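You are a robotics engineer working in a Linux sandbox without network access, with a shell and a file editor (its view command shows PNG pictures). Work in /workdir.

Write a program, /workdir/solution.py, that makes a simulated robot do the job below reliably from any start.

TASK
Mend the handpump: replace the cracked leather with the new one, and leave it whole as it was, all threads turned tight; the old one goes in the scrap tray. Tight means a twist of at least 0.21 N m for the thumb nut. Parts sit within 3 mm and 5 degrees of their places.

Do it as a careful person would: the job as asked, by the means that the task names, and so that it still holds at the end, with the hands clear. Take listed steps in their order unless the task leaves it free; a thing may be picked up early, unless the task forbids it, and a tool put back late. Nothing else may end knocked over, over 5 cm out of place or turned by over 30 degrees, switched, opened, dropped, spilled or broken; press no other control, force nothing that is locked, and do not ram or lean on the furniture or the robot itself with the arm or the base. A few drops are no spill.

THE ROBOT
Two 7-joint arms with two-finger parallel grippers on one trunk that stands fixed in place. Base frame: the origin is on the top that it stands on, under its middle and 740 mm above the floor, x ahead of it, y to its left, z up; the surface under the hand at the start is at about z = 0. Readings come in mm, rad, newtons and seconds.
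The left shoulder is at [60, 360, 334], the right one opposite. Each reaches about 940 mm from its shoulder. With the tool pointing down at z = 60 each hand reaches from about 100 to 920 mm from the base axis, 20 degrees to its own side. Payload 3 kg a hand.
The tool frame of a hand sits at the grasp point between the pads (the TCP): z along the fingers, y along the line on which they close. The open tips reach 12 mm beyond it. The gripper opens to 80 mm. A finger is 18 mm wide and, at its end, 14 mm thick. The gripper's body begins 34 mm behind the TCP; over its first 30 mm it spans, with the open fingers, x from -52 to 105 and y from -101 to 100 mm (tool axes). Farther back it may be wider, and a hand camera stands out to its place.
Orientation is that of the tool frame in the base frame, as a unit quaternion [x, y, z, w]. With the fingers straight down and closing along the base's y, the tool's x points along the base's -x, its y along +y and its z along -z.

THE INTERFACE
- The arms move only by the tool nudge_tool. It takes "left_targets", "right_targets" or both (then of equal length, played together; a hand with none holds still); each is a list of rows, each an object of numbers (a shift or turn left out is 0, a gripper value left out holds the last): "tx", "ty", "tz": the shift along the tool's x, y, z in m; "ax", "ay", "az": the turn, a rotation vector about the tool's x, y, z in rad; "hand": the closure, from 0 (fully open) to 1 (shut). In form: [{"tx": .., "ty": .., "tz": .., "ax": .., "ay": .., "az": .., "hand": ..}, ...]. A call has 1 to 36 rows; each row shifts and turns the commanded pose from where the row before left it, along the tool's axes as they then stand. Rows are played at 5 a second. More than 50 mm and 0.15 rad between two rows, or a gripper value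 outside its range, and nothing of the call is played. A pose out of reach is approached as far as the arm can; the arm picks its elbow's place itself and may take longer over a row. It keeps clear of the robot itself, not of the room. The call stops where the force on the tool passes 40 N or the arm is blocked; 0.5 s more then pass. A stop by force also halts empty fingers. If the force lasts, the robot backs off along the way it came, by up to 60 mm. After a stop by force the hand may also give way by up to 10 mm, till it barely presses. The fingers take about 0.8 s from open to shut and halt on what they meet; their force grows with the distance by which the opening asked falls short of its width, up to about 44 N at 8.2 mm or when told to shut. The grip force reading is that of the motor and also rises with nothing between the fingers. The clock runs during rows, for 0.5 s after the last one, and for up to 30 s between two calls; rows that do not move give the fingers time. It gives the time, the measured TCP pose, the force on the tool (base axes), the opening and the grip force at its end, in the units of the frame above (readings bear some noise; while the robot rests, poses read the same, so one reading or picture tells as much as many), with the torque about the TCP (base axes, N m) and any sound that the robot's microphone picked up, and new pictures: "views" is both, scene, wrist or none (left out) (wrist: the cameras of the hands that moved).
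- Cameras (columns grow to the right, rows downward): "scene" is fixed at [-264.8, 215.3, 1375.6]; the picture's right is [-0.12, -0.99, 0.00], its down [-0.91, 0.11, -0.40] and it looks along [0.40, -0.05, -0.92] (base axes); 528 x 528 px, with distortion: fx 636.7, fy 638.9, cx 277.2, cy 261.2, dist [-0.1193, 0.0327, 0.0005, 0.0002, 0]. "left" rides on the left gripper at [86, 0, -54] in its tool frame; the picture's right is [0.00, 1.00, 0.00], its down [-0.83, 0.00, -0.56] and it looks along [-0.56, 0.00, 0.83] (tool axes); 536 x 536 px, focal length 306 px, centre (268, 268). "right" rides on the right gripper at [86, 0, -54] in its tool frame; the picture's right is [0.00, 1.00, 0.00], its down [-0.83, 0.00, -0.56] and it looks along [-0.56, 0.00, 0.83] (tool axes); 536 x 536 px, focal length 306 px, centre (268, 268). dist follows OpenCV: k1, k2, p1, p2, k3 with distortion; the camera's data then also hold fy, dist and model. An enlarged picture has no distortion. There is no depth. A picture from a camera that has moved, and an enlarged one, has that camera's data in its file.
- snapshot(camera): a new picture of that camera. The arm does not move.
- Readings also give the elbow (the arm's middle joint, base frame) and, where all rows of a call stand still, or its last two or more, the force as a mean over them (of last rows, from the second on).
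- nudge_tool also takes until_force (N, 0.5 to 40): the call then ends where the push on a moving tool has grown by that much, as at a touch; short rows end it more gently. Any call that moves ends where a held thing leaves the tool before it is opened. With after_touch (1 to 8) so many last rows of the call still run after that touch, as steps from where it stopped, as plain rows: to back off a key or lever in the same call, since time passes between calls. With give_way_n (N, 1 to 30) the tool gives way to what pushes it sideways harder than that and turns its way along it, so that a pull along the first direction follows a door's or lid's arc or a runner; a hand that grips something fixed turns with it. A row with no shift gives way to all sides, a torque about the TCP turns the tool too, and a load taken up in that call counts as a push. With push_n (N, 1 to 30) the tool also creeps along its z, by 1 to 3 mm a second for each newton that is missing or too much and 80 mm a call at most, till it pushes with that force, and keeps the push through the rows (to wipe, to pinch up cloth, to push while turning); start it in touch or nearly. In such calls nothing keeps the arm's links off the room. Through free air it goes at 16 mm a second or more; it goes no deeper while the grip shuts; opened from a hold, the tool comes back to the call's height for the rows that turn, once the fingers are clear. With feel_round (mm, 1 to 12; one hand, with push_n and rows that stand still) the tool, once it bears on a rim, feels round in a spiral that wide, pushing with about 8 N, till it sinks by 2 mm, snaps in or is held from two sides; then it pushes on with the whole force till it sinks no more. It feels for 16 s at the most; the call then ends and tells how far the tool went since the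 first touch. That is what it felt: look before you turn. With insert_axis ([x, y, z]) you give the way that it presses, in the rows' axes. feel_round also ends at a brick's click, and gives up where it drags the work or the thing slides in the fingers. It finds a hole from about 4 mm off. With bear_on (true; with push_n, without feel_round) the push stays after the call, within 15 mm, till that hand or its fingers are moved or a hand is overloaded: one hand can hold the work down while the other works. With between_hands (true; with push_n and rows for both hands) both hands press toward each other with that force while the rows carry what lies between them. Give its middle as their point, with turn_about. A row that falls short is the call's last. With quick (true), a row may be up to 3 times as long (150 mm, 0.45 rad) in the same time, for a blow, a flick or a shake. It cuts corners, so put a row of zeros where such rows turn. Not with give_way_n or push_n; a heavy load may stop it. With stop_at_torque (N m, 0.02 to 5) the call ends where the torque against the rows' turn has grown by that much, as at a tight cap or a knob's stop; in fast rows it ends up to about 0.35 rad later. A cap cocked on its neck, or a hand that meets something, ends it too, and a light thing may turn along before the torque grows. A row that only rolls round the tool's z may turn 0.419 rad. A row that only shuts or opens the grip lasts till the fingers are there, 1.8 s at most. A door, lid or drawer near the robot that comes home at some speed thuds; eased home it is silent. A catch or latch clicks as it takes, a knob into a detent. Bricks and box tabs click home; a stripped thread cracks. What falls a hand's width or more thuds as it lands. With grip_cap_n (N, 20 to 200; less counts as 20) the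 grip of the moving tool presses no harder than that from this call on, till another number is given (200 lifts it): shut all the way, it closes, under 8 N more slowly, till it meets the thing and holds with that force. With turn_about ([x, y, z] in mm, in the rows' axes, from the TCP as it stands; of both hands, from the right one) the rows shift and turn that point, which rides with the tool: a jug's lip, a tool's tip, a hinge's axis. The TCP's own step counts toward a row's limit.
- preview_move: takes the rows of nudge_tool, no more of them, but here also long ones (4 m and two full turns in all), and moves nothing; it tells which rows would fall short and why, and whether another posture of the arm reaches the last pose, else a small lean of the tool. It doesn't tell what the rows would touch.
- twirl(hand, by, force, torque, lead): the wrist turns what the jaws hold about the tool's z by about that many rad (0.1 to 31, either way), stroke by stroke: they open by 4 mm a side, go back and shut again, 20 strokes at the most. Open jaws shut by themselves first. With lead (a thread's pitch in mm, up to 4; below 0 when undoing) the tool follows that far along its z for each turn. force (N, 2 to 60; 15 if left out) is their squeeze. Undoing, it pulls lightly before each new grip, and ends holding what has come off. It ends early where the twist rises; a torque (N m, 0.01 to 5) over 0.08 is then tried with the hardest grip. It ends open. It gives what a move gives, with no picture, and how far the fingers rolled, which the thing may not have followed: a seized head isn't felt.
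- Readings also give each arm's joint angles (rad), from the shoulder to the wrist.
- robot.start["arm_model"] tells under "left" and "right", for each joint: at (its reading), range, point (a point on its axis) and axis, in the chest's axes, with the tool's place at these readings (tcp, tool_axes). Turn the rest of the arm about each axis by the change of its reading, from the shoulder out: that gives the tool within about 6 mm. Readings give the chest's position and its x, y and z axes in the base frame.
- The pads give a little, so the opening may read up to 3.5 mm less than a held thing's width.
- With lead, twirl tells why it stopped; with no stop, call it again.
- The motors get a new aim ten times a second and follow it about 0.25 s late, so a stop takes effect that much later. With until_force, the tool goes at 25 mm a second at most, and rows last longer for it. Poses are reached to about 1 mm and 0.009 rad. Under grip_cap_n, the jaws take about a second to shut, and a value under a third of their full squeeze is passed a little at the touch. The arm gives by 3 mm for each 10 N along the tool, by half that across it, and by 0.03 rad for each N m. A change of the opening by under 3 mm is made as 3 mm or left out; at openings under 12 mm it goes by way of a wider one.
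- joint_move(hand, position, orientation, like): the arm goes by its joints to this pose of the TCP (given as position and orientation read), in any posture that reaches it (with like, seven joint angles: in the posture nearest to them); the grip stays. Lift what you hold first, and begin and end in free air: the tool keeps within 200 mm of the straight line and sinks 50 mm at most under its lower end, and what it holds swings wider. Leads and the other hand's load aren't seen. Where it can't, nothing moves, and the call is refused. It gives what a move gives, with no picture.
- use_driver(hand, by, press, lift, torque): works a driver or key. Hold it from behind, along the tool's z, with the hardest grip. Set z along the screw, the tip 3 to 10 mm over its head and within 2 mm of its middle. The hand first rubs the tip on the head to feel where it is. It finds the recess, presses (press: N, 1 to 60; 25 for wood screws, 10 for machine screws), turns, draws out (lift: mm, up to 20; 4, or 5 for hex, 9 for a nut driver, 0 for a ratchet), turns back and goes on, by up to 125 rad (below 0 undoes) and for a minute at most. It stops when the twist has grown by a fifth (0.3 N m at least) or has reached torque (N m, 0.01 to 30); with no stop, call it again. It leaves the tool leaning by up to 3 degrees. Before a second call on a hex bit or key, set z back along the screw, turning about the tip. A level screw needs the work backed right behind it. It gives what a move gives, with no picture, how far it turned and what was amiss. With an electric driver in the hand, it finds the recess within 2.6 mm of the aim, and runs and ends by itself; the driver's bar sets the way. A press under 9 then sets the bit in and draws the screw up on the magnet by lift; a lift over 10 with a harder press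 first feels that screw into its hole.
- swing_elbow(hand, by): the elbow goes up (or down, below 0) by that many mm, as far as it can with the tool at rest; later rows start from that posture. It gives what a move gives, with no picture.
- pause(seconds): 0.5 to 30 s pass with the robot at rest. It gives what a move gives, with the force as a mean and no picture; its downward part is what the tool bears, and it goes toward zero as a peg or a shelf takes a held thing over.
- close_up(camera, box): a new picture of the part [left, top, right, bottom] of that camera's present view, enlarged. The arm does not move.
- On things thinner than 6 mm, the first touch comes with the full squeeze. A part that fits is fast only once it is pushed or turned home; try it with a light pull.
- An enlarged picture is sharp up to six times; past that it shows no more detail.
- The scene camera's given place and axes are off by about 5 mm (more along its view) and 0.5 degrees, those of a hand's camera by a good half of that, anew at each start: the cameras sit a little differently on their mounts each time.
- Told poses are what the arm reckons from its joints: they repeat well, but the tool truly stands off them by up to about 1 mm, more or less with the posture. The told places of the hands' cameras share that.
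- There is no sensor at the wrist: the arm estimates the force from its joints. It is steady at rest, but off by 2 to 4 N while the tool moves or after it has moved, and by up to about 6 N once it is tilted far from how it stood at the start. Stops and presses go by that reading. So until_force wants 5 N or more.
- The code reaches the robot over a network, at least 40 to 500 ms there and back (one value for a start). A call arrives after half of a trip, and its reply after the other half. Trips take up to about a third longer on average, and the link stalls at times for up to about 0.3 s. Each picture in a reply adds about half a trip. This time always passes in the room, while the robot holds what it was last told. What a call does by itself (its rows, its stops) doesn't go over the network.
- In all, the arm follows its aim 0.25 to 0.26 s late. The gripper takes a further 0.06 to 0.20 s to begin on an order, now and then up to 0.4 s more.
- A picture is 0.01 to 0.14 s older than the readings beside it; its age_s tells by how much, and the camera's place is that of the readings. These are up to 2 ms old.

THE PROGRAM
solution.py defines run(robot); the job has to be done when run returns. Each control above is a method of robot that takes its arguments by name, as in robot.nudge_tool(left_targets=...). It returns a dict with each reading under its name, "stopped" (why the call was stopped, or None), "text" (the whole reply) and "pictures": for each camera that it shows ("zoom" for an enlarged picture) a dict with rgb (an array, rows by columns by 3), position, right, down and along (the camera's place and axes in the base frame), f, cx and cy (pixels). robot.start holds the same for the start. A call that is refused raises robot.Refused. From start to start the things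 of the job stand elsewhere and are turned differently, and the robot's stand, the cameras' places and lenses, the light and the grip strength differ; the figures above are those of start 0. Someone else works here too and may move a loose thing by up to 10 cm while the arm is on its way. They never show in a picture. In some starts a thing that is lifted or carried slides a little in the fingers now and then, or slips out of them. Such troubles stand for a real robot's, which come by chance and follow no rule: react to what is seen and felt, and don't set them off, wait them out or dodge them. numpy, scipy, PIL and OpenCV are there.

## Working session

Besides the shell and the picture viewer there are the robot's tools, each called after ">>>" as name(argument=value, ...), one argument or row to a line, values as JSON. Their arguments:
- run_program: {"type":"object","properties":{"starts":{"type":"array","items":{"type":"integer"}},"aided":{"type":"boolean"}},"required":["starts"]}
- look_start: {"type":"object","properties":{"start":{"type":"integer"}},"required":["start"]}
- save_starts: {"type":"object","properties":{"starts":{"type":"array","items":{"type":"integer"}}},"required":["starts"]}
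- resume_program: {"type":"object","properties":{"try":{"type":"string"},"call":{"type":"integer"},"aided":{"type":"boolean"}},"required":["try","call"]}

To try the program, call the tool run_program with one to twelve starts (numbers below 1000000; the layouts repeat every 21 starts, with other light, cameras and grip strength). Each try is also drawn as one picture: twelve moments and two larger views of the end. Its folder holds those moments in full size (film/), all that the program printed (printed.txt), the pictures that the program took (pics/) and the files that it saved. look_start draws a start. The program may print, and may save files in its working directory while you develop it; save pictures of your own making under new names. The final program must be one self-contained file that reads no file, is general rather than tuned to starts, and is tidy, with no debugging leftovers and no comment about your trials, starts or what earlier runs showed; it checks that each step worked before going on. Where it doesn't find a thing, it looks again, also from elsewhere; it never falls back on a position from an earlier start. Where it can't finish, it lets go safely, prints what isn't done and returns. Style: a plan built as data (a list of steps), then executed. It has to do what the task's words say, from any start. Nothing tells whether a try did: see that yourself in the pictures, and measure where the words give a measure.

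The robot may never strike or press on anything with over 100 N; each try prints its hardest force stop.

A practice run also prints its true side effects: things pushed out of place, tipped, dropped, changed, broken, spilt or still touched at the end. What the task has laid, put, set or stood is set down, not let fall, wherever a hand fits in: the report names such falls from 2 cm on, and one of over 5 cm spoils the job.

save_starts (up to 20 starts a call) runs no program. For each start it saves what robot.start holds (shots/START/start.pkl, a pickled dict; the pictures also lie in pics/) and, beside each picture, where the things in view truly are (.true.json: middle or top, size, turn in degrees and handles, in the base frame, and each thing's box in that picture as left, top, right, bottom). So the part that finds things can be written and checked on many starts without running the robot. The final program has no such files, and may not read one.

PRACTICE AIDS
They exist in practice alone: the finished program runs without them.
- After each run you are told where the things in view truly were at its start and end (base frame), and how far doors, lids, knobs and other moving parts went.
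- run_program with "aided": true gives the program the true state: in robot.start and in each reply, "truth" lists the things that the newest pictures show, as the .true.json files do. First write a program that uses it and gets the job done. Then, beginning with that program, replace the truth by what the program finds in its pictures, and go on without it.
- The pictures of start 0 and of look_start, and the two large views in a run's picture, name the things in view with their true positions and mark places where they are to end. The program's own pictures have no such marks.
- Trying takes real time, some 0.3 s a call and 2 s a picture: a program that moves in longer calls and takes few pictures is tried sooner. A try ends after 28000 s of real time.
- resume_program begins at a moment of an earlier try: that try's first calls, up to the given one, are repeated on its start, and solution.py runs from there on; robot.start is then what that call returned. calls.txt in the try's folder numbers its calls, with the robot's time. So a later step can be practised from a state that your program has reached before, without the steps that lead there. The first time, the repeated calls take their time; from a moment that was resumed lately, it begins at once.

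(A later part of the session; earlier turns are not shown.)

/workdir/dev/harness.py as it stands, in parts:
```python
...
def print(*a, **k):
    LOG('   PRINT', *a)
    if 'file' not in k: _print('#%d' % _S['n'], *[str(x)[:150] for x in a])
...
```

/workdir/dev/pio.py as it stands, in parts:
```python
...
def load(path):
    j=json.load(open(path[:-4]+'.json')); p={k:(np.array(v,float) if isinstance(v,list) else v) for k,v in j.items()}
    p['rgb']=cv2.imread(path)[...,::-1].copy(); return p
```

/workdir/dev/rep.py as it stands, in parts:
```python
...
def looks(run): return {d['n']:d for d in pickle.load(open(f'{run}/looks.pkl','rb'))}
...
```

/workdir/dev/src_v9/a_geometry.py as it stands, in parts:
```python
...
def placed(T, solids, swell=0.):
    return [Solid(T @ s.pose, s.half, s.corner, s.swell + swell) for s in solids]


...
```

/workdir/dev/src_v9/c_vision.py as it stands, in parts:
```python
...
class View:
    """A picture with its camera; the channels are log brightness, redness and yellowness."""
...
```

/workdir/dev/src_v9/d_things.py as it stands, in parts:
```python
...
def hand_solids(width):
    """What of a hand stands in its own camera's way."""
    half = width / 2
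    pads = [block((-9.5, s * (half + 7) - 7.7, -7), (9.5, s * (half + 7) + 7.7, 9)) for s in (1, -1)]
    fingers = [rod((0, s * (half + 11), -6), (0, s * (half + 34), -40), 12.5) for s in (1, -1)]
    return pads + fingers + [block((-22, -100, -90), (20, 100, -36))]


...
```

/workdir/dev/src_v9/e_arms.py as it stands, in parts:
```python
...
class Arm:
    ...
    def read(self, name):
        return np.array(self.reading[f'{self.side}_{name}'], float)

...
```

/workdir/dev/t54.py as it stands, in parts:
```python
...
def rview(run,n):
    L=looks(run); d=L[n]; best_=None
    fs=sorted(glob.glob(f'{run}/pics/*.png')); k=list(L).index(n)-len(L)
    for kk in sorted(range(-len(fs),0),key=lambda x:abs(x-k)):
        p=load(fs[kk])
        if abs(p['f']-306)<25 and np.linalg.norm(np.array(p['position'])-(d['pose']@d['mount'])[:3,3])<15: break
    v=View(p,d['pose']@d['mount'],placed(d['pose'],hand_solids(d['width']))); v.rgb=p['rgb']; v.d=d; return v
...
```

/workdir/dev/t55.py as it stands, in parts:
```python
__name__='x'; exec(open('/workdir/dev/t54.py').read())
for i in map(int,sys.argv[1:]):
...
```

```bash
cd /workdir; ls dev/keep/*; grep -h "examine" dev/keep/040/040_start153/log.txt | tail -12 | cut -c1-200; cat dev/t34.py | head -40; python3 - <<'E'
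import pickle
L=pickle.load(open('/workdir/dev/keep/040/040_start153/looks.pkl','rb'))
print(len(L)); print(L[-1]['truth'])
E
```

```text
dev/keep/616_left.json
dev/keep/616_left.png
dev/keep/617_zoom.json
dev/keep/617_zoom.png

dev/keep/008_start1:
calls.txt
film
film.png
log.pkl
pics
printed.txt
solution.py

dev/keep/008_start13:
calls.txt
film
film.png
log.pkl
pics
printed.txt
solution.py

dev/keep/008_start15:
calls.txt
film
film.png
log.pkl
pics
printed.txt
solution.py

dev/keep/008_start16:
calls.txt
film
film.png
log.pkl
pics
printed.txt
solution.py

dev/keep/008_start17:
calls.txt
film
film.png
log.pkl
pics
printed.txt
solution.py

dev/keep/008_start18:
calls.txt
film
film.png
log.pkl
pics
printed.txt
solution.py

dev/keep/008_start19:
calls.txt
film
film.png
log.pkl
pics
printed.txt
solution.py

dev/keep/008_start2:
calls.txt
film
film.png
log.pkl
pics
printed.txt
solution.py

dev/keep/008_start3:
calls.txt
film
film.png
log.pkl
pics
printed.txt
solution.py

dev/keep/008_start5:
calls.txt
film
film.png
log.pkl
pics
printed.txt
solution.py

dev/keep/008_start6:
calls.txt
film
film.png
log.pkl
pics
printed.txt
solution.py

dev/keep/008_start9:
calls.txt
film
film.png
log.pkl
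pics
printed.txt
solution.py

dev/keep/009_start4:
calls.txt
film
film.png
pics
printed.txt
solution.py

dev/keep/014_start0:
looks.pkl
pics

dev/keep/014_start1:
looks.pkl
pics

dev/keep/014_start2:
looks.pkl
pics

dev/keep/014_start3:
looks.pkl
pics

dev/keep/014_start4:
looks.pkl
pics

dev/keep/014_start9:
looks.pkl
pics

dev/keep/023:
023_start0
023_start1
023_start13
023_start15
023_start16
023_start17
023_start18
023_start19
023_start2
023_start5
023_start6
023_start9

dev/keep/032:
032_start60
032_start61
032_start62
032_start63
032_start64
032_start65
032_start66
032_start67
032_start68
032_start69
032_start77
032_start79

dev/keep/033:
033_start80
033_start81
033_start82
033_start83
033_start84
033_start85
033_start86
033_start87
033_start88
033_start89
033_start90
033_start91

dev/keep/035:
035_start106
035_start116
035_start119
035_start122

dev/keep/038:
038_start123
038_start124
038_start130

dev/keep/039:
039_start137
039_start138
039_start141

dev/keep/040:
040_start147
040_start149
040_start151
040_start152
040_start153
040_start154
040_start156
040_start158
040_start161
040_start162
   > examine . tray (236.0 292.3 -0.0 y62.6 t0.0) -> (236.0 292.6 -0.0 y62.6 t0.0) share 1.00 n 62 [0.1s]
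   > examine . right nut (131.0 18.6 110.0 y-171.1 t90.0) -> (155.4 23.3 110.0 y6.4 t90.0) share 0.78 n 35 [1.7s]
   > examine . tray (236.0 292.6 -0.0 y62.6 t0.0) -> (236.3 293.2 -0.0 y62.6 t0.0) share 1.00 n 62 [0.2s]
   > examine . right nut (155.4 23.3 110.0 y6.4 t90.0) -> (151.1 13.7 110.0 y-80.9 t90.0) share 1.00 n 33 [1.3s]
   > examine . tray (236.3 293.2 -0.0 y62.6 t0.0) -> (236.0 293.2 -0.0 y62.7 t0.0) share 1.00 n 62 [0.1s]
   > examine . right nut (151.1 13.7 110.0 y-80.9 t90.0) -> (133.1 21.3 110.0 y-89.0 t90.0) share 0.76 n 13 [1.3s]
   > examine . tray (236.0 293.2 -0.0 y62.7 t0.0) -> (236.5 292.8 -0.0 y62.6 t0.0) share 1.00 n 62 [0.1s]
   > examine . right nut (133.1 21.3 110.0 y-89.0 t90.0) -> (145.9 21.2 110.0 y139.0 t90.0) share 0.75 n 18 [1.4s]
   > examine . right nut (145.9 21.2 110.0 y139.0 t90.0) -> (144.5 21.7 110.0 y100.7 t90.0) share 0.80 n 16 [1.4s]
   > examine . tray (236.7 290.7 -0.0 y62.6 t0.0) -> (235.6 293.3 -0.0 y62.7 t0.0) share 0.79 n 93 [0.2s]
   > examine . right nut (144.5 21.7 110.0 y100.7 t90.0) -> (131.4 18.1 110.0 y178.8 t90.0) share 0.77 n 34 [1.5s]
   > examine . tray (235.6 293.3 -0.0 y62.7 t0.0) -> (236.5 292.8 -0.0 y62.7 t0.0) share 1.00 n 62 [0.2s]
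__name__='x'; exec(open('/workdir/dev/t5.py').read())
from collections import Counter
NM='pads hand links foot body q1 q2 q3 q4 q5 q6 q7 load loadarm'.split()
def why(j,arm,name,near,fars,lw=0.,n=600):
    hold=THINGS[name][1]
    if hold is LEATHER_HOLD and j.on_studs(name,near): hold=LEATHER_ON_STUDS
    room,tk=j.takings(arm,name,hold,near,lw); C=Counter()
    if not tk: print(arm.side,'no takings'); return
    print(arm.side,'takings',len(tk),Counter((int(wrap(t.grip.stance[3])//45*45),int(t.grip.stance[4])) for t in tk).most_common(8))
    for _ in range(n):
        t=tk[int(len(tk)*RANDOM.random()**2.5)]; far=fars[int(len(fars)*RANDOM.random()**2)][0]; d=draft_route(name,t,far)
        if not d: C['nodraft']+=1; continue
        way=np.array(d[1]); bad=[k for k in range(3,8) if not room.hand_fits(way[k][None])[0]]
        if bad: C['fit%d'%bad[0]]+=1; continue
        Q=t.last[None]; res=None
        for leg in range(2,7):
            for s in between(way[leg],way[leg+1],25.,10.):
                a,ok=room.chain.solve(Q,tool_pose(s[None]),3)
                g=room.gaps(a,d[2][None] if leg==3 else None)[0]
                if g.min()<0: res='%d:%s'%(leg,NM[g.argmin()]); break
                if not ok[0] or np.abs(a-Q).max()>.4: res='%d:ik'%leg; break
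                Q=a
            if res: break
        C[res or 'OK']+=1
    print('   ',C.most_common())
def state(path):
    S=pickle.load(open(path,'rb')); j=fake(0); j.arms=[FakeArm(S['start'],s) for s in SIDES]; j.__dict__.update(S['job']); return j
144
[{'name': 'new leather', 'centre': [75.0, -217.0, 11.0], 'size': [155.0, 60.0, 22.0], 'yaw': -32.0, 'tilt': 0, 'foot_top_z': [0.0, 22.0]}, {'name': 'brass pump', 'centre': [147.0, -20.0, 156.0], 'size': [155.0, 180.0, 164.0], 'yaw': -90.0, 'tilt': 0, 'foot_top_z': [74.0, 238.0]}, {'name': 'thumb nut', 'centre': [136.0, 42.0, 89.0], 'size': [28.0, 27.0, 21.0], 'yaw': -90.0, 'tilt': 0, 'foot_top_z': [79.0, 100.0]}, {'name': 'thumb nut', 'centre': [125.0, -271.0, 13.0], 'size': [28.0, 27.0, 21.0], 'yaw': 155.0, 'tilt': 168, 'foot_top_z': [-1.0, 27.0]}, {'name': 'cracked leather', 'centre': [136.0, -20.0, 81.0], 'size': [155.0, 60.0, 22.0], 'yaw': -90.0, 'tilt': 0, 'foot_top_z': [70.0, 92.0]}, {'name': 'scrap', 'top': [237.0, 291.0, 4.0], 'size': [194.0, 104.0], 'yaw': -118.0}, {'name': 'pump leaflet', 'centre': [398.0, -177.0, 133.0], 'size': [420.0, 193.0, 265.0], 'yaw': -98.0, 'tilt': 0, 'foot_top_z': [0.0, 265.0]}]
```

```bash
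cd /workdir; cat src/d_things.py
```

```text
# -------------------------------------------------------------------------------------- the things

# Each thing has its origin under its middle.  The x of the base, the pump and the leathers runs
# from stud to stud; their y points to the pump's lever and to the hinge of the leather's flap.
STUDS = (-62., 62.)
LEATHER_SEAT, PUMP_SEAT, NUT_SEAT, STUD_TOP, TRAY_FLOOR = 70., 74., 79., 95., 4.
THREAD = 7.5
PLATE = hull([(62, 0, 15.5), (0, 0, 30), (-62, 0, 15.5), (0, 0, 30)], 6.)
FLANGE = hull([(61.9, 0, 15.1), (0, 0, 30.2), (-61.9, 0, 15.1), (0, 0, 30.2)], 4.5)
BOARD = rectangle(100, 60, 2., 10.)
TRAY_RIM = rectangle(100, 55, 9., 10.)
SHEET = pose((0, -29, 132), turn('x', -27))

# solids: what it fills; balls: the same for a carried thing; period: the turn that leaves its
# outline the same; margin: how far on either side of an edge the coarse search compares colours.
Kind = namedtuple('Kind', 'edges solids balls period margin', defaults=((), (), 180., 6.))


def about(kind, pivot):
    """The same kind of thing with its origin at `pivot`."""
    back = inverse(pivot)

    def edges(eye):
        rows = kind.edges(apply(pivot, eye))
        return np.c_[apply(back, rows[:, :3]), rows[:, 3:6] @ pivot[:3, :3], rows[:, 6:9] @ pivot[:3, :3], rows[:, 9]]
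    return Kind(edges, placed(back, kind.solids))


def narrowing(width):
    """The share by which all of a leather narrows between jaws that hold its knob at this width."""
    return max(0., 1 - width / 21.1)


def squashed(leather, width):
    """A leather as it looks in jaws that close along y."""
    scale = np.array([1, 1 - narrowing(width), 1])

    def edges(eye):
        rows = leather.edges(eye / scale)
        return edge_rows(rows[:, :3] * scale, rows[:, 3:6], rows[:, 6:9], ANY)
    return Kind(edges, leather.solids[-1:])


def lying(tilt):
    """The pose of a nut that is tipped over by an angle, with its head over the origin."""
    axes = turn('y', tilt)
    return pose((-14 * axes[0, 2], 0, -(np.array([(8.3, 0, 0), (14, 0, 7), (14, 0, 21)]) @ axes[2]).min()), axes)


def footing(T):
    """The level pose under a nut that lies at T."""
    return T @ inverse(lying(tilt_of(T)))


def edgewise(tilt):
    """The pose of a leather that stands on one long edge."""
    return pose(30 * np.sin(np.radians(tilt)) * UP, turn('x', tilt))


def plate_solids(low, high):
    flank = [Solid(level(i * 28.9, j * 8.2, (low + high) / 2, -i * j * 13.5), np.array([31, 14, (high - low) / 2]), 0., 0.)
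             for i in (1, -1) for j in (1, -1)]
    return flank + [block((-77.5, -15.5, low), (77.5, 15.5, high), 15.5), post(0, 0, 30, low, high)]


def base_edges(eye):
    bolts = [silhouette(circle(i * 88, j * 47.5, 4.6, 8), 24, 28, eye, DARK) for i in (1, -1) for j in (1, -1)]
    studs = [flanks((x, 0, 81), (x, 0, 92), 4., eye, ANY) for x in STUDS]
    return np.concatenate([silhouette(BOARD, 0, 22, eye, WARM), *bolts, *studs])


def pump_edges(eye):
    holes = [hole(x, 4.4, 5 * (eye[2] > 0), ANY) for x in STUDS]
    return np.concatenate([silhouette(FLANGE, 0, 5.1, eye, BRASS), *holes,
                           silhouette(circle(0, 0, 26.2, 24), 105.5, 116.6, eye, BRASS),
                           flanks((0, 0, 15), (0, 0, 90), 22.1, eye, BRASS, 10),
                           flanks((0, 0, 145), (0, 48, 149.6), 3.9, eye, ANY),
                           flanks((0, 56, 150.3), (0, 97, 154.3), 7.6, eye, ANY),
                           flanks((0, -30, 88.4), (0, -62, 89.7), 7.6, eye, BRASS)])


def leather_edges(tone):
    def edges(eye):
        holes = [hole(x, 5., 4 * (eye[2] > 0), ANY) for x in STUDS]
        return np.concatenate([silhouette(PLATE, 0, 4, eye, tone), *holes,
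                               silhouette(circle(0, 0, 11., 16), 4, 21, eye, ANY, (False, True))])
    return edges


def hinge_side(view, T):
    """Above 0 if a leather's flap has its hinge toward y: the dark cut is then on the other side."""
    darkness = []
    for middle in (90, 270):
        points, normals = circle(0, 0, 19.7, 12, middle - 24, middle + 24)
        line = apply(T, points[:, None] + np.linspace(-4, 4, 33)[:, None] * normals[:, None] + 4 * UP)
        seen = view.sees(line[:, 16] + UP, placed(T, LEATHER_SOLIDS))
        profile = bilinear(view.channels[..., 0].copy(), view.project(line))[seen]
        darkness.append(np.median(np.median(profile, 1) - profile.min(1)) if seen.sum() > 3 else .2)
    return darkness[1] - darkness[0]


def nut_edges(eye):
    head, collar = circle(0, 0, 14.1, 28), circle(0, 0, 8.3, 18)
    rows = [silhouette(head, 7, 21, eye, DARK), flanks((0, 0, 9), (0, 0, 19), 14.4, eye, DARK, 5),
            silhouette(collar, 0, 7, eye, ANY, (True, False)), flanks((0, 0, 1.5), (0, 0, 5.5), 8.3, eye, ANY, 3)]
    if not 0 < eye[2] < 21:
        (points, normals), z = (head, 21) if eye[2] > 0 else (collar, 0)
        near = ((eye - points) * normals).sum(1) > 0
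        rows += [rim((points[near], normals[near]), z, ANY, 0.), hole(0, 4.2, z, ANY)]
    return np.concatenate(rows)


def tray_edges(eye):
    return silhouette(TRAY_RIM, 0, 32, eye, RED)


def leaflet_edges(_):
    """Three sides of the sheet, and the outlines of three boards that are printed on it."""
    lines = [(LIGHT, (-210, 149), (-210, -149), (210, -149), (210, 149)),
             (DARK, (77, -52), (77, -124), (192, -124), (192, -52), (77, -52)),
             (DARK, (-192, 53), (-106, 22), (-71, 50)), (DARK, (-44, -114), (18, -135), (43, -113))]
    rows = []
    for tone, *corners in lines:
        corners = apply(SHEET, [(x, 0, z) for x, z in corners])
        for a, b in zip(corners, corners[1:]):
            rows.append(segment(a, b, np.cross(SHEET[:3, 1], b - a), tone, int(np.linalg.norm(b - a) / 12) + 3)[1:-1])
    return np.concatenate(rows)


def finger_edges(width):
    def edges(_):
        rows = []
        for s in (1, -1):
            def at(x, y, z):
                return x, s * (width / 2 + y), z
            rows += [segment(at(9, 2.5, 8.3), at(9, 8, 8.3), (1, 0, 1), ANY),
                     segment(at(-9, 2, -6.15), at(-9, 8, -6.15), (-1, 0, -1), ANY),
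                     segment(at(9, 9, 6.5), at(9, 9, -4.5), (0, s, 0), DARK, 12),
                     segment(at(6, 8.3, -6.3), at(-7, 8.3, -6.3), (0, s, 0), DARK, 12),
                     segment(at(9, 14.15, 6.5), at(9, 14.15, -4.5), (0, s, 0), ANY)]
        return np.concatenate(rows)
    return edges


def hand_solids(width):
    """What of a hand stands in its own camera's way."""
    half = width / 2
    pads = [block((-9.5, s * (half + 7) - 7.7, -7), (9.5, s * (half + 7) + 7.7, 9)) for s in (1, -1)]
    fingers = [rod((0, s * (half + 11), -6), (0, s * (half + 34), -40), 12.5) for s in (1, -1)]
    return pads + fingers + [block((-22, -100, -90), (20, 100, -36))]


PLATE_BALLS = [(x, 0, 6, r) for x, r in ((-62, 18), (-35, 24), (0, 31), (35, 24), (62, 18))]
PUMP_BRASS = np.concatenate([PLATE[0][::5] * .85 + 3 * UP, circle(0, 0, 21, 6)[0] + 111 * UP, [(0, y, 89) for y in (-38, -52, -66)],
                             *[circle(0, 0, 16, 4)[0] + z * UP for z in (25, 55, 85)]])
LEATHER_FACES = np.eye(4), pose(4 * UP, turn('x', 180))
LEATHER_TIPS = np.r_[PLATE[0][::3], circle(0, 0, 11, 6)[0] + 22 * UP]
LEATHER_SOLIDS = plate_solids(0, 4) + [post(0, 0, 11, 4, 22)]

BASE = Kind(base_edges, [block((-100, -60, 0), (100, 60, 22.5)), post(0, 0, 36, 22, 34), post(0, 0, 25, 24, 62),
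                         *plate_solids(60, 70), *[post(x, 0, 4, 70, STUD_TOP) for x in STUDS]], margin=8.)
PUMP = Kind(pump_edges,
            plate_solids(0, 5) + [post(0, 0, 22.5, 5, 105), post(0, 0, 26.3, 104, 117), post(0, 0, 18, 117, 124),
                                  block((-5, -8, 115), (5, 24, 148)), rod((0, -8, 144), (0, 54, 150), 4.),
                                  rod((0, 52, 150), (0, 101, 155), 8.), rod((0, 0, 89), (0, -74, 90), 8.),
                                  rod((0, -66, 90), (0, -73, 60), 8.5)],
            PLATE_BALLS + [(0, 0, z, 29) for z in (35, 70, 105)] + [(0, y, 140 + .15 * y, 16) for y in (0, 30, 60, 90)]
            + [(0, -45, 86, 14), (0, -70, 76, 20)], 360.)
NEW_LEATHER = Kind(leather_edges(WARM), LEATHER_SOLIDS, PLATE_BALLS)
OLD_LEATHER = Kind(leather_edges(DARK), LEATHER_SOLIDS, PLATE_BALLS)
NUT = Kind(nut_edges, [post(0, 0, 8.3, 0, 7), post(0, 0, 14, 7, 21)], [(0, 0, 11, 18)], 1., 5.)
ASSEMBLY = [BASE, about(PUMP, level(0, 0, -PUMP_SEAT)), *[about(NUT, level(x, 0, -NUT_SEAT)) for x in STUDS]]
HANDPUMP = Kind(lambda eye: np.concatenate([part.edges(eye) for part in ASSEMBLY]),
                [s for part in ASSEMBLY for s in part.solids], period=360., margin=7.)
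TRAY = Kind(tray_edges, [block((-100, -55, 0), (100, 55, TRAY_FLOOR), 9.)]
            + [block((-95, s * 53.5 - 1.5, 0), (95, s * 53.5 + 1.5, 32)) for s in (1, -1)]
            + [block((s * 98.5 - 1.5, -50, 0), (s * 98.5 + 1.5, 50, 32)) for s in (1, -1)], margin=8.)
LEAFLET = Kind(leaflet_edges, [*placed(SHEET, [block((-210, 1, -149), (210, 4, 149))]), block((-210, -25, 0), (210, 97, 130))],
               period=360., margin=9.)

BENCH = block((-2000, -2000, -500), (2000, 2000, 0))
WALLS = [block((595, -2000, 0), (1500, 2000, 2000)), block((-2000, -1500, 0), (2000, -545, 2000))]
MAST = [post(0, 0, 46, 0, 85), block((-100, -26, 84), (74, 26, 110)), rod((-8, 0, 100), (-190, 0, 860), 20),
        block((-260, -110, 800), (-50, 110, 1000))]


def foot_solids(y):
    return [block((-95, y - 97, 0), (134, y + 97, 25), 45), block((-85, y - 80, 0), (128, y + 80, 90), 55),
            post(60, y, 62, 0, 300)]


def mast_fence(leeway):
    """About the room round the mast that the robot keeps its elbows out of."""
    return [rod((-56, 0, 300), (-190, 0, 860), 45. - 2 * leeway)]


def foot_fence(y, leeway):
    """About the room round an arm's foot that the robot keeps its hands out of."""
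    *blocks, pillar = foot_solids(y)
    return placed(np.eye(4), blocks, 18. - leeway) + [pillar, post(60, y, 67, 0, 180)._replace(swell=30. - leeway)]
```

```bash
cd /workdir; cat > dev/t60.py <<'E'
import re,glob,pickle,numpy as np
rows=[]
for d in sorted(glob.glob('runs/04*_start*')+glob.glob('runs/03[2-9]*_start*')):
    try: L={x['n']:x for x in pickle.load(open(d+'/looks.pkl','rb'))}
    except Exception: continue
    n=0; nuts=None; last=[]
    for line in open(d+'/log.txt'):
        m=re.match(r'#(\d+) ',line)
        if m:
            n=int(m[1])
            if n in L and L[n]['truth']: 
                t=[(x['centre'],x.get('tilt')) for x in L[n]['truth'] if x['name']=='thumb nut']
                last=(last+[t])[-2:]
        m=re.match(r'   > examine \S+ (\w+ nut) \(.*-> \((\S+) (\S+) (\S+) y\S+ t(\S+)\) share (\S+) n (\d+)',line)
        if m:
            p=np.array([float(m[2]),float(m[3]),float(m[4])]); c=[(np.linalg.norm(p[:2]-np.array(x[:2])),x,t) for l in last for x,t in l]
            e=min(c,key=lambda c:c[0]) if c else (999,None,None)
            rows.append((d[5:],n,m[1],p,float(m[5]),float(m[6]),int(m[7]),*e))
pickle.dump(rows,open('dev/nutfits.pkl','wb'))
free=[r for r in rows if not 75<r[3][2]<90 or r[4]>4]
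print(len(rows),len(free))
for lab,sel in (('true',[r for r in free if r[7]<18 and r[3][2]<60]),('false low',[r for r in free if r[7]>=18 and r[3][2]<60]),('high',[r for r in free if r[3][2]>=60])):
    print(lab,len(sel))
    print(np.histogram2d([r[5] for r in sel],[r[6] for r in sel],[[0,.55,.6,.65,.7,.75,.8,.9,1.01],[0,15,25,35,50,75,100,500]])[0].astype(int))
print(sorted({(r[0],tuple(r[8]),r[9]) for r in free if r[8] and r[8][2]>20 and not 86<r[8][2]<99}))
E
python3 dev/t60.py
```

```text
2732 2001
true 1555
[[  2   2   2   0   2   1   0]
 [  0   0   0   0   0   1   0]
 [  0   0   1   6   0   7   0]
 [  0   0   1   9  10   4   2]
 [  0   0   1   4  28  10   8]
 [  0   0   0   4  28  12  22]
 [  0   0   0   2  95  61 210]
 [  1   0   1   0  55  47 916]]
false low 411
[[64 43 42 19  1  0  0]
 [24  6 18 31  4  1  0]
 [16  6 10 18  2  2  0]
 [11  4 12 11  4  1  0]
 [ 3  2  1  5  2  0 14]
 [ 0  1  2  2  7  0  5]
 [ 1  0  0  1  4  0  7]
 [ 0  0  1  1  2  0  0]]
high 35
[[0 2 1 2 0 0 0]
 [0 1 2 6 1 0 0]
 [0 0 0 0 1 0 0]
 [0 1 0 0 0 0 0]
 [0 0 1 0 0 0 0]
 [4 1 4 1 0 0 0]
 [2 3 0 0 0 0 0]
 [0 0 2 0 0 0 0]]
[('040_start154', (222.0, -42.0, 36.0), 0)]
```

```bash
cd /workdir; for s in 147 148 149 150 151 152 153 154 156 158 161 162; do echo "$s: $(tail -1 runs/040_start$s/printed.txt | cut -c1-100) | $(grep -c otherwise runs/040_start$s/log.txt)"; done; grep -E "examine .* nut|otherwise|=== step" runs/040_start158/log.txt | grep -B4 -A1 "PRINT.*otherwise" | cut -c1-150 | head -50
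```

```text
147: #1739 Not done: put the left nut on; turn the left nut tight; put the right nut on; turn the right n | 0
148: #1189 Done. Twist in N m: left nut 0.53, right nut 0.43 | 0
149: #554 Not done: lay the left nut aside; lift off the pump; put the cracked leather in the scrap tray; | 0
150: #867 Done. Twist in N m: left nut 0.60, right nut 0.59 | 0
151: #327 Not done: lay the right nut aside; undo the left nut; lay the left nut aside; lift off the pump | 0
152: #3758 Not done: put the left nut on; turn the left nut tight; put the right nut on; turn the right n | 0
153: #330 Not done: lay the right nut aside; undo the left nut; lay the left nut aside; lift off the pump | 0
154: #993 Not done: put the right nut on; turn the right nut tight; see that the cracked leather is still | 0
156: #620 lay the right nut aside: neither arm has a way to carry the right nut | 0
158: #1342 Done. Twist in N m: left nut 0.54, right nut 0.69 | 26
161: #703 Not done: lay the right nut aside; undo the left nut; lay the left nut aside; lift off the pump | 0
162: #1278 Done. Twist in N m: left nut 0.57, right nut 0.60 | 2
   > examine . right nut (210.2 50.5 24.0 y0.0 t0.0) -> (203.6 39.1 38.0 y-162.2 t90.0) share 0.59 n 33 [1.5s]
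=== step 3 ('right nut',) after call 200
   > examine . right nut (210.8 -128.4 21.0 y-180.0 t180.0) 1.4 -> (211.4 -129.3 -0.0 y0.0 t0.0) share 0.69 n 29 [1.0s]
   !! reach_for left right nut (210.8 -128.4 21.0 y140.0 t180.0) [ 210.81 -128.44   17.5   140.    -38.      0.  ] -> the right nut lies otherwise tha
   PRINT lay the right nut aside: the right nut lies otherwise than it seemed
   > examine . right nut (211.4 -129.3 -0.0 y0.0 t0.0) -> (210.1 -131.2 21.0 y-180.0 t180.0) share 0.68 n 100 [1.8s]
=== step 3 ('right nut',) after call 224
   > examine . right nut (210.1 -131.2 21.0 y-180.0 t180.0) 1.4 -> (211.5 -129.2 -0.0 y0.0 t0.0) share 0.71 n 30 [1.1s]
   !! reach_for left right nut (210.1 -131.2 21.0 y160.0 t180.0) [ 210.12 -131.23   17.5   160.    -38.      0.  ] -> the right nut lies otherwise tha
   PRINT lay the right nut aside: the right nut lies otherwise than it seemed
   > examine . right nut (211.5 -129.2 -0.0 y0.0 t0.0) -> (210.9 -130.9 -0.0 y0.0 t0.0) share 0.79 n 108 [1.9s]
--
   > examine . left nut (297.3 81.7 21.0 y-180.0 t180.0) -> (297.4 76.8 -0.0 y0.0 t0.0) share 0.87 n 121 [1.7s]
=== step 10 ('left nut',) after call 584
   > examine . left nut (297.4 76.8 -0.0 y0.0 t0.0) 1.4 -> (295.5 85.3 21.0 y-180.0 t180.0) share 0.69 n 49 [1.3s]
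   !! reach_for right left nut (297.4 76.8 -0.0 y0.0 t0.0) [297.38  76.75  17.5  -40.    25.     0.  ] -> the left nut lies otherwise than it seemed
   PRINT put the left nut on: the left nut lies otherwise than it seemed
   > examine . right nut (207.5 -120.4 -0.0 y-97.8 t0.0) -> (208.4 -121.9 -0.0 y-97.8 t0.0) share 0.74 n 48 [1.8s]
--
   > examine . left nut (323.2 49.1 0.0 y-0.0 t0.0) -> (333.1 44.0 14.0 y-20.4 t90.0) share 0.87 n 115 [1.8s]
=== step 10 ('left nut',) after call 651
   > examine . left nut (333.1 44.0 14.0 y-20.4 t90.0) 1.4 -> (306.8 47.7 14.0 y152.9 t90.0) share 0.75 n 54 [1.3s]
   !! reach_for right left nut (333.1 44.0 14.0 y-20.4 t90.0) [319.39  46.68  17.5  348.89  12.     0.  ] -> the left nut lies otherwise than it seeme
   PRINT put the left nut on: the left nut lies otherwise than it seemed
   > examine . right nut (226.0 -131.1 14.0 y-139.3 t90.0) -> (209.1 -126.5 21.0 y0.4 t180.0) share 0.65 n 95 [1.7s]
--
   > examine . left nut (185.7 91.8 79.0 y89.9 t0.0) -> (184.0 93.6 79.0 y89.9 t0.0) share 0.83 n 55 [0.1s]
=== step 12 ('right nut',) after call 908
   > examine . right nut (213.7 -108.8 14.0 y-111.9 t90.0) 1.4 -> (209.8 -127.7 21.0 y59.1 t180.0) share 0.79 n 60 [1.2s]
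   !! reach_for left right nut (213.7 -108.8 14.0 y-111.9 t90.0) [ 206.55 -120.84   17.5  -120.89   12.      0.  ] -> the right nut lies otherwise tha
   PRINT put the right nut on: the right nut lies otherwise than it seemed
   > examine . right nut (209.8 -127.7 21.0 y59.1 t180.0) -> (211.2 -132.2 -0.0 y-120.9 t0.0) share 0.74 n 98 [1.7s]
=== step 12 ('right nut',) after call 931
   > examine . right nut (211.2 -132.2 -0.0 y-120.9 t0.0) 1.4 -> (210.2 -126.3 21.0 y59.1 t180.0) share 0.79 n 56 [1.2s]
   !! reach_for left right nut (211.2 -132.2 -0.0 y-70.9 t0.0) [ 211.19 -132.18   17.5  -100.89   25.     -0.  ] -> the right nut lies otherwise than 
   PRINT put the right nut on: the right nut lies otherwise than it seemed
   > examine . right nut (210.2 -126.3 21.0 y59.1 t180.0) -> (210.7 -132.6 -0.0 y-120.9 t0.0) share 0.75 n 104 [1.7s]
=== step 12 ('right nut',) after call 968
   > examine . right nut (210.7 -132.6 -0.0 y-120.9 t0.0) 1.4 -> (209.3 -126.6 21.0 y59.1 t180.0) share 0.79 n 56 [1.0s]
   !! reach_for left right nut (210.7 -132.6 -0.0 y-60.9 t0.0) [ 210.73 -132.57   17.5   -90.89   25.      0.  ] -> the right nut lies otherwise than 
   PRINT put the right nut on: the right nut lies otherwise than it seemed
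   > examine . right nut (209.3 -126.6 21.0 y59.1 t180.0) -> (208.7 -121.0 -0.0 y-120.9 t0.0) share 0.76 n 99 [1.7s]
=== step 12 ('right nut',) after call 992
   > examine . right nut (208.7 -121.0 -0.0 y-120.9 t0.0) 1.4 -> (208.4 -127.3 21.0 y59.1 t180.0) share 0.75 n 54 [1.1s]
   !! reach_for left right nut (208.7 -121.0 -0.0 y-30.9 t0.0) [ 208.66 -120.97   17.5   -60.89   25.     -0.  ] -> the right nut lies otherwise than 
   PRINT put the right nut on: the right nut lies otherwise than it seemed
   > examine . right nut (208.4 -127.3 21.0 y59.1 t180.0) -> (210.8 -120.7 -0.0 y-120.9 t0.0) share 0.76 n 104 [1.6s]
=== step 12 ('right nut',) after call 1014
   > examine . right nut (210.8 -120.7 -0.0 y-120.9 t0.0) 1.4 -> (209.4 -127.1 21.0 y59.1 t180.0) share 0.75 n 55 [1.3s]
   !! reach_for left right nut (210.8 -120.7 -0.0 y-70.9 t0.0) [ 210.8  -120.74   17.5  -100.89   25.     -0.  ] -> the right nut lies otherwise than 
```

```bash
cd /workdir; python3 - <<'E'
import pickle,numpy as np
np.set_printoptions(precision=0,suppress=True)
rows=pickle.load(open('dev/nutfits.pkl','rb'))
free=[r for r in rows if (not 75<r[3][2]<90 or r[4]>4) and r[3][2]<60]
print('true weak')
from collections import Counter
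print(Counter((r[0],r[8],r[9]) if False else (r[0],tuple(r[8]),r[9]) for r in free if r[7]<18 and r[5]<=.7))
print('false strong')
for k,v in Counter((r[0],r[2],tuple((r[3]/20).round()*20),r[4],tuple(r[8] or ())) for r in free if r[7]>=18 and r[5]>.7).items(): print(k[0],k[1],np.array(k[2]),k[3],k[4],v,[(r[5],r[6]) for r in free if r[0]==k[0] and tuple((r[3]/20).round()*20)==k[2] and r[7]>=18 and r[5]>.7][:4])
E
```

```text
true weak
Counter({('040_start152', (130.0, -267.0, 11.0), 0): 7, ('040_start158', (210.0, -128.0, 11.0), 180): 7, ('033_start91', (390.0, 29.0, 11.0), 0): 6, ('033_start80', (362.0, 68.0, 13.0), 90): 5, ('040_start151', (37.0, -42.0, 13.0), 90): 5, ('039_start138', (181.0, -85.0, 13.0), 90): 4, ('038_start123', (411.0, 391.0, 13.0), 90): 2, ('040_start147', (364.0, -165.0, 11.0), 0): 2, ('040_start149', (213.0, -135.0, 11.0), 0): 2, ('032_start63', (217.0, 209.0, 13.0), 90): 1, ('033_start81', (274.0, -199.0, 13.0), 90): 1, ('033_start85', (265.0, -255.0, 11.0), 0): 1, ('033_start85', (254.0, -244.0, 11.0), 180): 1, ('033_start86', (331.0, 40.0, 11.0), 0): 1, ('035_start119', (179.0, -178.0, 13.0), 90): 1, ('038_start123', (249.0, 323.0, 11.0), 180): 1, ('038_start129', (360.0, 59.0, 11.0), 0): 1, ('038_start130', (90.0, -151.0, 11.0), 0): 1, ('038_start131', (90.0, 180.0, 11.0), 0): 1, ('038_start132', (390.0, 241.0, 11.0), 0): 1, ('040_start162', (219.0, -274.0, 11.0), 0): 1})
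false strong
038_start123 left nut [340. 320.  20.] 90.0 (249.0, 323.0, 11.0) 1 [(0.75, 41)]
039_start138 right nut [320. 160.   0.] 51.0 (186.0, 92.0, 89.0) 1 [(0.78, 40)]
040_start147 right nut [200.  80.  40.] 90.0 (186.0, 142.0, 89.0) 1 [(0.85, 11)]
040_start147 left nut [160. 220.  -0.] 0.0 (403.0, 213.0, 11.0) 3 [(0.86, 56), (0.86, 56), (0.83, 54)]
040_start149 left nut [200. 120.  20.] 90.0 (186.0, 42.0, 97.0) 1 [(0.76, 28)]
040_start150 right nut [ -80. -100.   20.] 90.0 (186.0, 92.0, 89.0) 1 [(0.71, 10)]
040_start150 left nut [220.  20.  40.] 90.0 (320.0, 74.0, 11.0) 1 [(0.71, 36), (0.93, 27)]
040_start150 right nut [220.  20.  40.] 90.0 (186.0, 92.0, 89.0) 1 [(0.71, 36), (0.93, 27)]
040_start152 right nut [180. -60.  40.] 90.0 (136.0, 42.0, 89.0) 1 [(0.73, 58)]
040_start152 left nut [180. 360.  20.] 180.0 (136.0, 42.0, 97.0) 9 [(0.72, 109), (0.72, 109), (0.72, 110), (0.72, 110)]
040_start152 left nut [180. 360.  -0.] 0.0 (136.0, 42.0, 97.0) 8 [(0.75, 104), (0.74, 102), (0.78, 107), (0.79, 109)]
040_start153 right nut [140.  20.  40.] 90.0 (136.0, 42.0, 89.0) 1 [(0.71, 17)]
040_start154 right nut [ 320. -180.   60.] 90.0 (342.0, 45.0, 11.0) 1 [(0.88, 36)]
040_start154 left nut [200. 180.  20.] 90.0 (220.0, 176.0, 13.0) 1 [(0.71, 12)]
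040_start156 right nut [ 260. -480.   60.] 90.0 (157.0, -293.0, 13.0) 1 [(0.79, 34)]
040_start158 left nut [300.  80.  -0.] 0.0 (186.0, 92.0, 97.0) 3 [(0.89, 63), (0.9, 64), (0.87, 121)]
040_start158 left nut [360. 140.  20.] 180.0 (186.0, 92.0, 97.0) 1 [(0.71, 30)]
040_start158 left nut [300.  80.  20.] 180.0 (186.0, 92.0, 97.0) 5 [(0.95, 72), (0.84, 128), (0.86, 130), (0.83, 126)]
040_start158 right nut [ 220. -100.   20.] 90.0 (210.0, -128.0, 11.0) 3 [(0.76, 58), (0.78, 54), (0.72, 50)]
040_start158 left nut [300.  40.  20.] 90.0 (325.0, 44.0, 13.0) 1 [(0.75, 54)]
040_start158 right nut [ 200. -100.   20.] 90.0 (210.0, -128.0, 11.0) 1 [(0.77, 51)]
040_start158 right nut [600.   0.  20.] 90.0 (249.0, -209.0, 11.0) 1 [(0.76, 19)]
040_start161 right nut [200.  40.  40.] 90.0 (186.0, 92.0, 89.0) 1 [(0.71, 10)]
040_start162 right nut [240. -40.  20.] 180.0 (136.0, 18.0, 97.0) 1 [(0.84, 128)]
040_start162 right nut [380.  20.  40.] 90.0 (136.0, 18.0, 97.0) 1 [(0.78, 63)]
040_start162 right nut [ 200. -360.   20.] 90.0 (222.0, -365.0, 13.0) 1 [(0.78, 58)]
040_start162 left nut [380.  40.  40.] 90.0 (287.0, 203.0, 11.0) 1 [(0.78, 62)]
040_start162 right nut [ 380. -280.   20.] 90.0 (232.0, -198.0, 11.0) 1 [(0.93, 37)]
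```

```bash
cd /workdir; cat dev/t5.py | head -60; ls dev/keep/040/040_start158/pics | sed -n '1,6p'; ls dev/keep/040/040_start158/pics | wc -l; grep -E "^#(9[0-3][0-9]) (close|snaps)" runs/040_start158/log.txt | cut -c1-120
```

```text
exec(open('/workdir/dev/rep.py').read())
import os; SEED=int(os.environ.get('SEED',0)); RANDOM=np.random.default_rng(SEED)
class FakeArm:
    def __init__(s,st,side): s.side=side; s.chain=Chain(st,side); s.joints=PARKED.copy(); s.width=80.; s.shunned=[]
    dislike=Arm.dislike
class Fake(Job):
    def rest(s,p): pass
    def undo(s,name): s.loose.add(name)
    def takings(s,*a):
        r=Job.takings(s,*a); s.ns.append(len(r[1])); return r
    def arrive(s,arm,name,first,last,way):
        op=THINGS[name][1].opening
        try: s.paths=len(s.room(arm,op,name).path(last,PARKED)),len(s.room(arm,op).path(PARKED,first))
        except Trouble: s.ns.append('NOPATH'); return False
        return True
    def routes(s,*a,**k):
        s.last=Job.routes(s,*a,**k); return s.last
    def carry(s,name,*a,**k):
        ok=Job.carry(s,name,*a,**k)
        if not ok: print(name,'NO ROUTE',s.ns); s.ns=[]
        return ok
    def pick_up(s,*a): pass
    def let_go(s): pass
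    def deliver(s,arm,name,a,b):
        c=s.last[arm is s.arms[1]][0].cost
        print('%-9s'%name[:9],arm.side[0],'c%.1f'%c,s.ns,a.grip[[0,1,3,4]].round(),b.grip[[0,1,3,4]].round(),'via' if np.abs((a.over+b.over)/2-a.via).max()>1 else '','path',*s.paths,'t %.0f'%(time.time()-s.t),flush=True)
        s.at[name]=b.pose; s.ns=[]; s.t=time.time(); s.dropped.discard(name)
def fake(i):
    st=pickle.load(open(f'shots/{i}/start.pkl','rb')); Ly=layout(i); B=Ly['base']
    j=Scene.__new__(Fake); j.arms=[FakeArm(st,s) for s in SIDES]; j.lost=set(); j.dropped=set(); j.felt={}; j.variety=0.; j.turns={}; j.loose=set(SEATS); j.ns=[]; j.t=time.time()
    j.at={'base':B,'tray':Ly['tray'],'leaflet':Ly['leaflet'],'new leather':Ly['new']}
    for n in ('pump','cracked leather','right nut','left nut'): j.at[n]=B@SEATS[n]
    return j
def do(j,step):
    for k in range(5):
        if step.check(j,*step.things): return
        try: step.action(j,*step.things)
        except Trouble as e: print(e)
    print('FAILED',step.title)
if __name__=='__main__':
  for i in map(int,sys.argv[1:]):
    j=fake(i); at=j.at
    print('---',i,at['base'][:2,3],at['new leather'][:2,3])
    for step in PLAN:
        if step.action in (Job.lay_aside,Job.scrap,Job.put_on):
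            if 'nut' in step.things[0] and step.action is Job.lay_aside: at[step.things[0]]=j.rests_on_studs(step.things[0])
            do(j,step)
000_left.json
000_left.png
000_right.json
000_right.png
000_scene.json
000_scene.png
776
#901 snaps l tNone thumb n[186 92 89] y-11 t0 
#902 snaps r tNone  
#903 close l tNone  
#904 close r tNone  
#905 close l tNone  
#906 close r tNone  
#907 close l tNone  
#908 close r tNone  
#918 close l tNone  
#926 snaps l tNone  
#927 snaps r tNone  
#928 close l tNone  
#929 close r tNone  
#930 close l tNone  
#931 close r tNone  
```

```bash
cd /workdir; cat > dev/t61.py <<'E'
__name__='x'; exec(open('/workdir/dev/t54.py').read())
def pic_of(run,n):
    "the n-th call's picture"
    L=looks(run); fs=sorted(glob.glob(f'{run}/pics/*.png')); return fs[list(L).index(n)-len(L)]
def zview(run,n):
    d=looks(run)[n]; p=load(pic_of(run,n))
    v=View(p,d['pose']@d['mount'],placed(d['pose'],hand_solids(d['width']))); v.rgb=p['rgb']; v.d=d; v.p=p; return v
if sys.argv[0].endswith('t61.py'):
    run=sys.argv[1]; ims=[cv2.resize(zview(run,int(n)).rgb,(330,330),interpolation=cv2.INTER_AREA) for n in sys.argv[2:]]
    cv2.imwrite('dev/m0.png',np.hstack(ims)[...,::-1])
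E
python3 dev/t61.py dev/keep/040/040_start158 907 908 918 930 931; grep -n "def load" -A12 dev/rep.py; grep -n "def looks" -A5 dev/rep.py
```

```text
3:def looks(run): return {d['n']:d for d in pickle.load(open(f'{run}/looks.pkl','rb'))}
4-def rview(run,n):
5-    L=looks(run); d=L[n]; p=load(sorted(glob.glob(f'{run}/pics/*.png'))[list(L).index(n)-len(L)]); v=View(p,d['pose']@d['mount'] if 'mount' in d else d['pose']@MOUNT,placed(d['pose'],hand_solids(d['width']))); v.rgb=p['rgb']; v.d=d; return v
6-def P(T): return '(%.1f %.1f %.1f y%.1f t%.1f)' % (*T[:3, 3], yaw_of(T), tilt_of(T))
7-def others(at,*but): return MAST+[s for n,T in at.items() if n not in but for s in placed(T,THINGS[n][0].solids)]
8-def groups(v,parts,T,others,win=.6):
```

View /workdir/dev/m0.png

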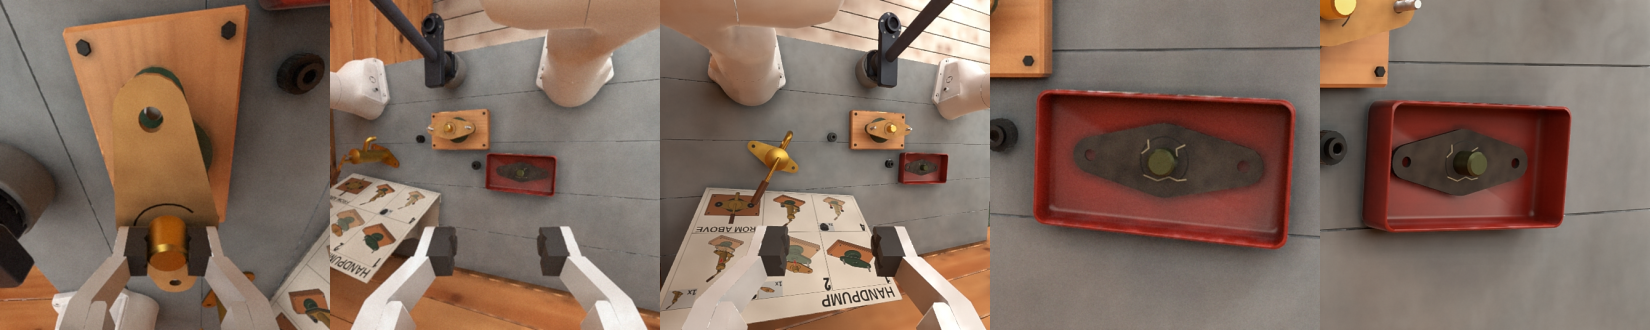

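```bash
cd /workdir; ls dev/keep/040/040_start158/pics/*.png | xargs -n1 basename | sed -n '1,8p;380,400p' | tr '\n' ' '; python3 -c "
import pickle
L=pickle.load(open('dev/keep/040/040_start158/looks.pkl','rb')); print(len(L),[x['n'] for x in L[:6]])"; cat dev/keep/040/040_start158/pics/010_*.json | head -c 600; grep -c -E "close_up|snapshot" dev/keep/040/040_start158/calls.txt; sed -n 1,6p dev/keep/040/040_start158/calls.txt | cut -c1-200
```

```text
000_left.png 000_right.png 000_scene.png 004_left.png 005_right.png 008_left.png 010_right.png 011_left.png 973_zoom.png 974_zoom.png 984_zoom.png 992_left.png 993_right.png 994_zoom.png 995_zoom.png 996_zoom.png 997_zoom.png 385 [4, 5, 7, 9, 10, 11]
{"position": [249.8, -330.5, 559.0], "right": [0.0053, 0.9477, 0.319], "down": [0.9964, -0.0319, 0.0782], "along": [0.0842, 0.3176, -0.9445], "f": 306.1, "cx": 268.0, "cy": 268.0, "age_s": 0.047}385
1 2.1 s joint_move
2 3.7 s joint_move
3 4.8 s joint_move
4 4.9 s snapshot
5 5.0 s snapshot
6 6.0 s nudge_tool
```

```bash
cd /workdir; sed -i "s|fs=sorted(glob.glob(f'{run}/pics/\*.png')); return|fs=sorted(glob.glob(f'{run}/pics/*.png'),key=lambda f:int(f.split('/')[-1].split('_')[0])); return|" dev/t61.py; python3 dev/t61.py dev/keep/040/040_start158 907 908 918 930 931
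```

```text
(no output)
```

View /workdir/dev/m0.png

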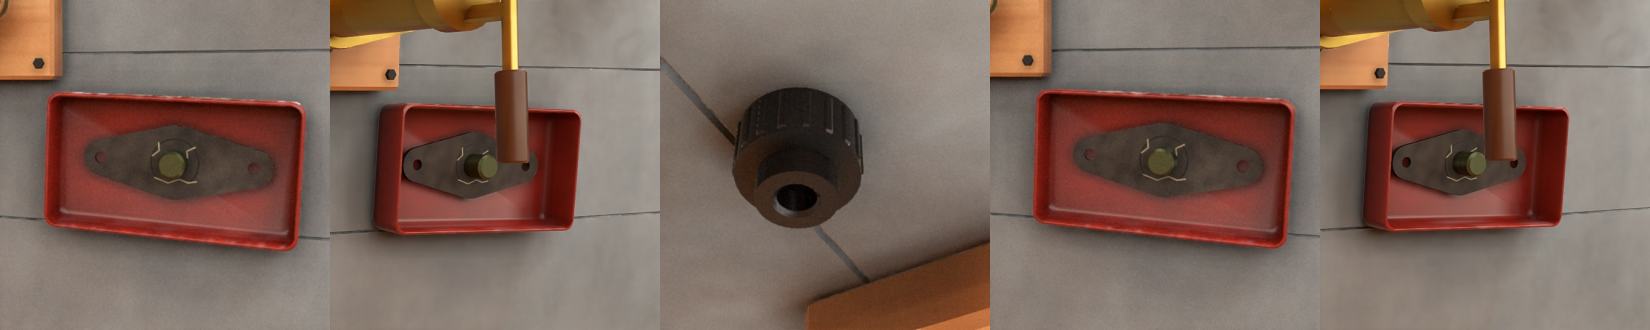

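```bash
cd /workdir; cat > dev/t62.py <<'E'
__name__='x'; exec(open('/workdir/dev/t61.py').read())
import re,functools
looks=functools.lru_cache(4)(looks)
S=[]
for d in sorted(glob.glob('dev/keep/0[34]*/*_start*')):
    try: L=looks(d)
    except Exception: continue
    n=0; recent=[]; known=[]; seen={}
    for line in open(d+'/log.txt'):
        m=re.match(r'#(\d+) (\w+)',line)
        if m:
            n=int(m[1]); recent=recent+[n] if m[2]=='close' else []
            if n in L and L[n]['truth']:
                known=(known+[x for x in L[n]['truth'] if x['name']=='thumb nut'])[-8:]
            if m[2]=='nudge' and ' w2' in line: known=[]
        m=re.match(r'   > examine \S+ (\w+ nut) \((\S+) (\S+) (\S+) y(\S+) t(\S+)\)( 1.4)? -> \((\S+) (\S+) (\S+) y\S+ t(\S+)\) share (\S+) n (\d+)',line)
        if line.startswith('   > examine'):
            calls,recent=recent,[]
            if not m or float(m[4])>60 or not calls: continue
            g=np.array([float(m[i]) for i in (2,3,4,5,6)])
            c=[x for x in known[::-1] if np.linalg.norm(np.array(x['centre'][:2])-g[:2])<25]
            t=c[0] if c else None
            key=(tuple(t['centre']),t['tilt'],len(calls)) if t else (round(g[0]/20),round(g[1]/20))
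            seen[key]=seen.get(key,0)+1
            if seen[key]>(1 if not t or t['tilt']==0 else 2): continue
            S.append(dict(run=d,name=m[1],calls=calls,guess=g,wider=1.4 if m[7] else 1.,truth=t,share=float(m[12]),tilt=float(m[11])))
pickle.dump(S,open('dev/nutset.pkl','wb'))
from collections import Counter
print(len(S),Counter((s['truth'] and round(s['truth']['tilt']/30)*30,len(s['calls'])) for s in S))
print(Counter((round(s['truth']['tilt']/90)*90,s['tilt'],len(s['calls'])) for s in S if s['truth']))
E
python3 dev/t62.py
```

```text
410 Counter({(None, 2): 186, (0, 2): 90, (0, 1): 51, (90, 2): 40, (90, 1): 28, (180, 2): 8, (180, 1): 4, (None, 1): 3})
Counter({(0, 0.0, 2): 90, (0, 0.0, 1): 49, (90, 90.0, 2): 36, (90, 90.0, 1): 28, (180, 180.0, 2): 4, (180, 0.0, 2): 3, (90, 51.0, 2): 2, (90, 0.0, 2): 2, (180, 180.0, 1): 2, (180, 0.0, 1): 2, (0, 0.1, 1): 1, (180, 90.0, 2): 1, (0, 4.7, 1): 1})
```

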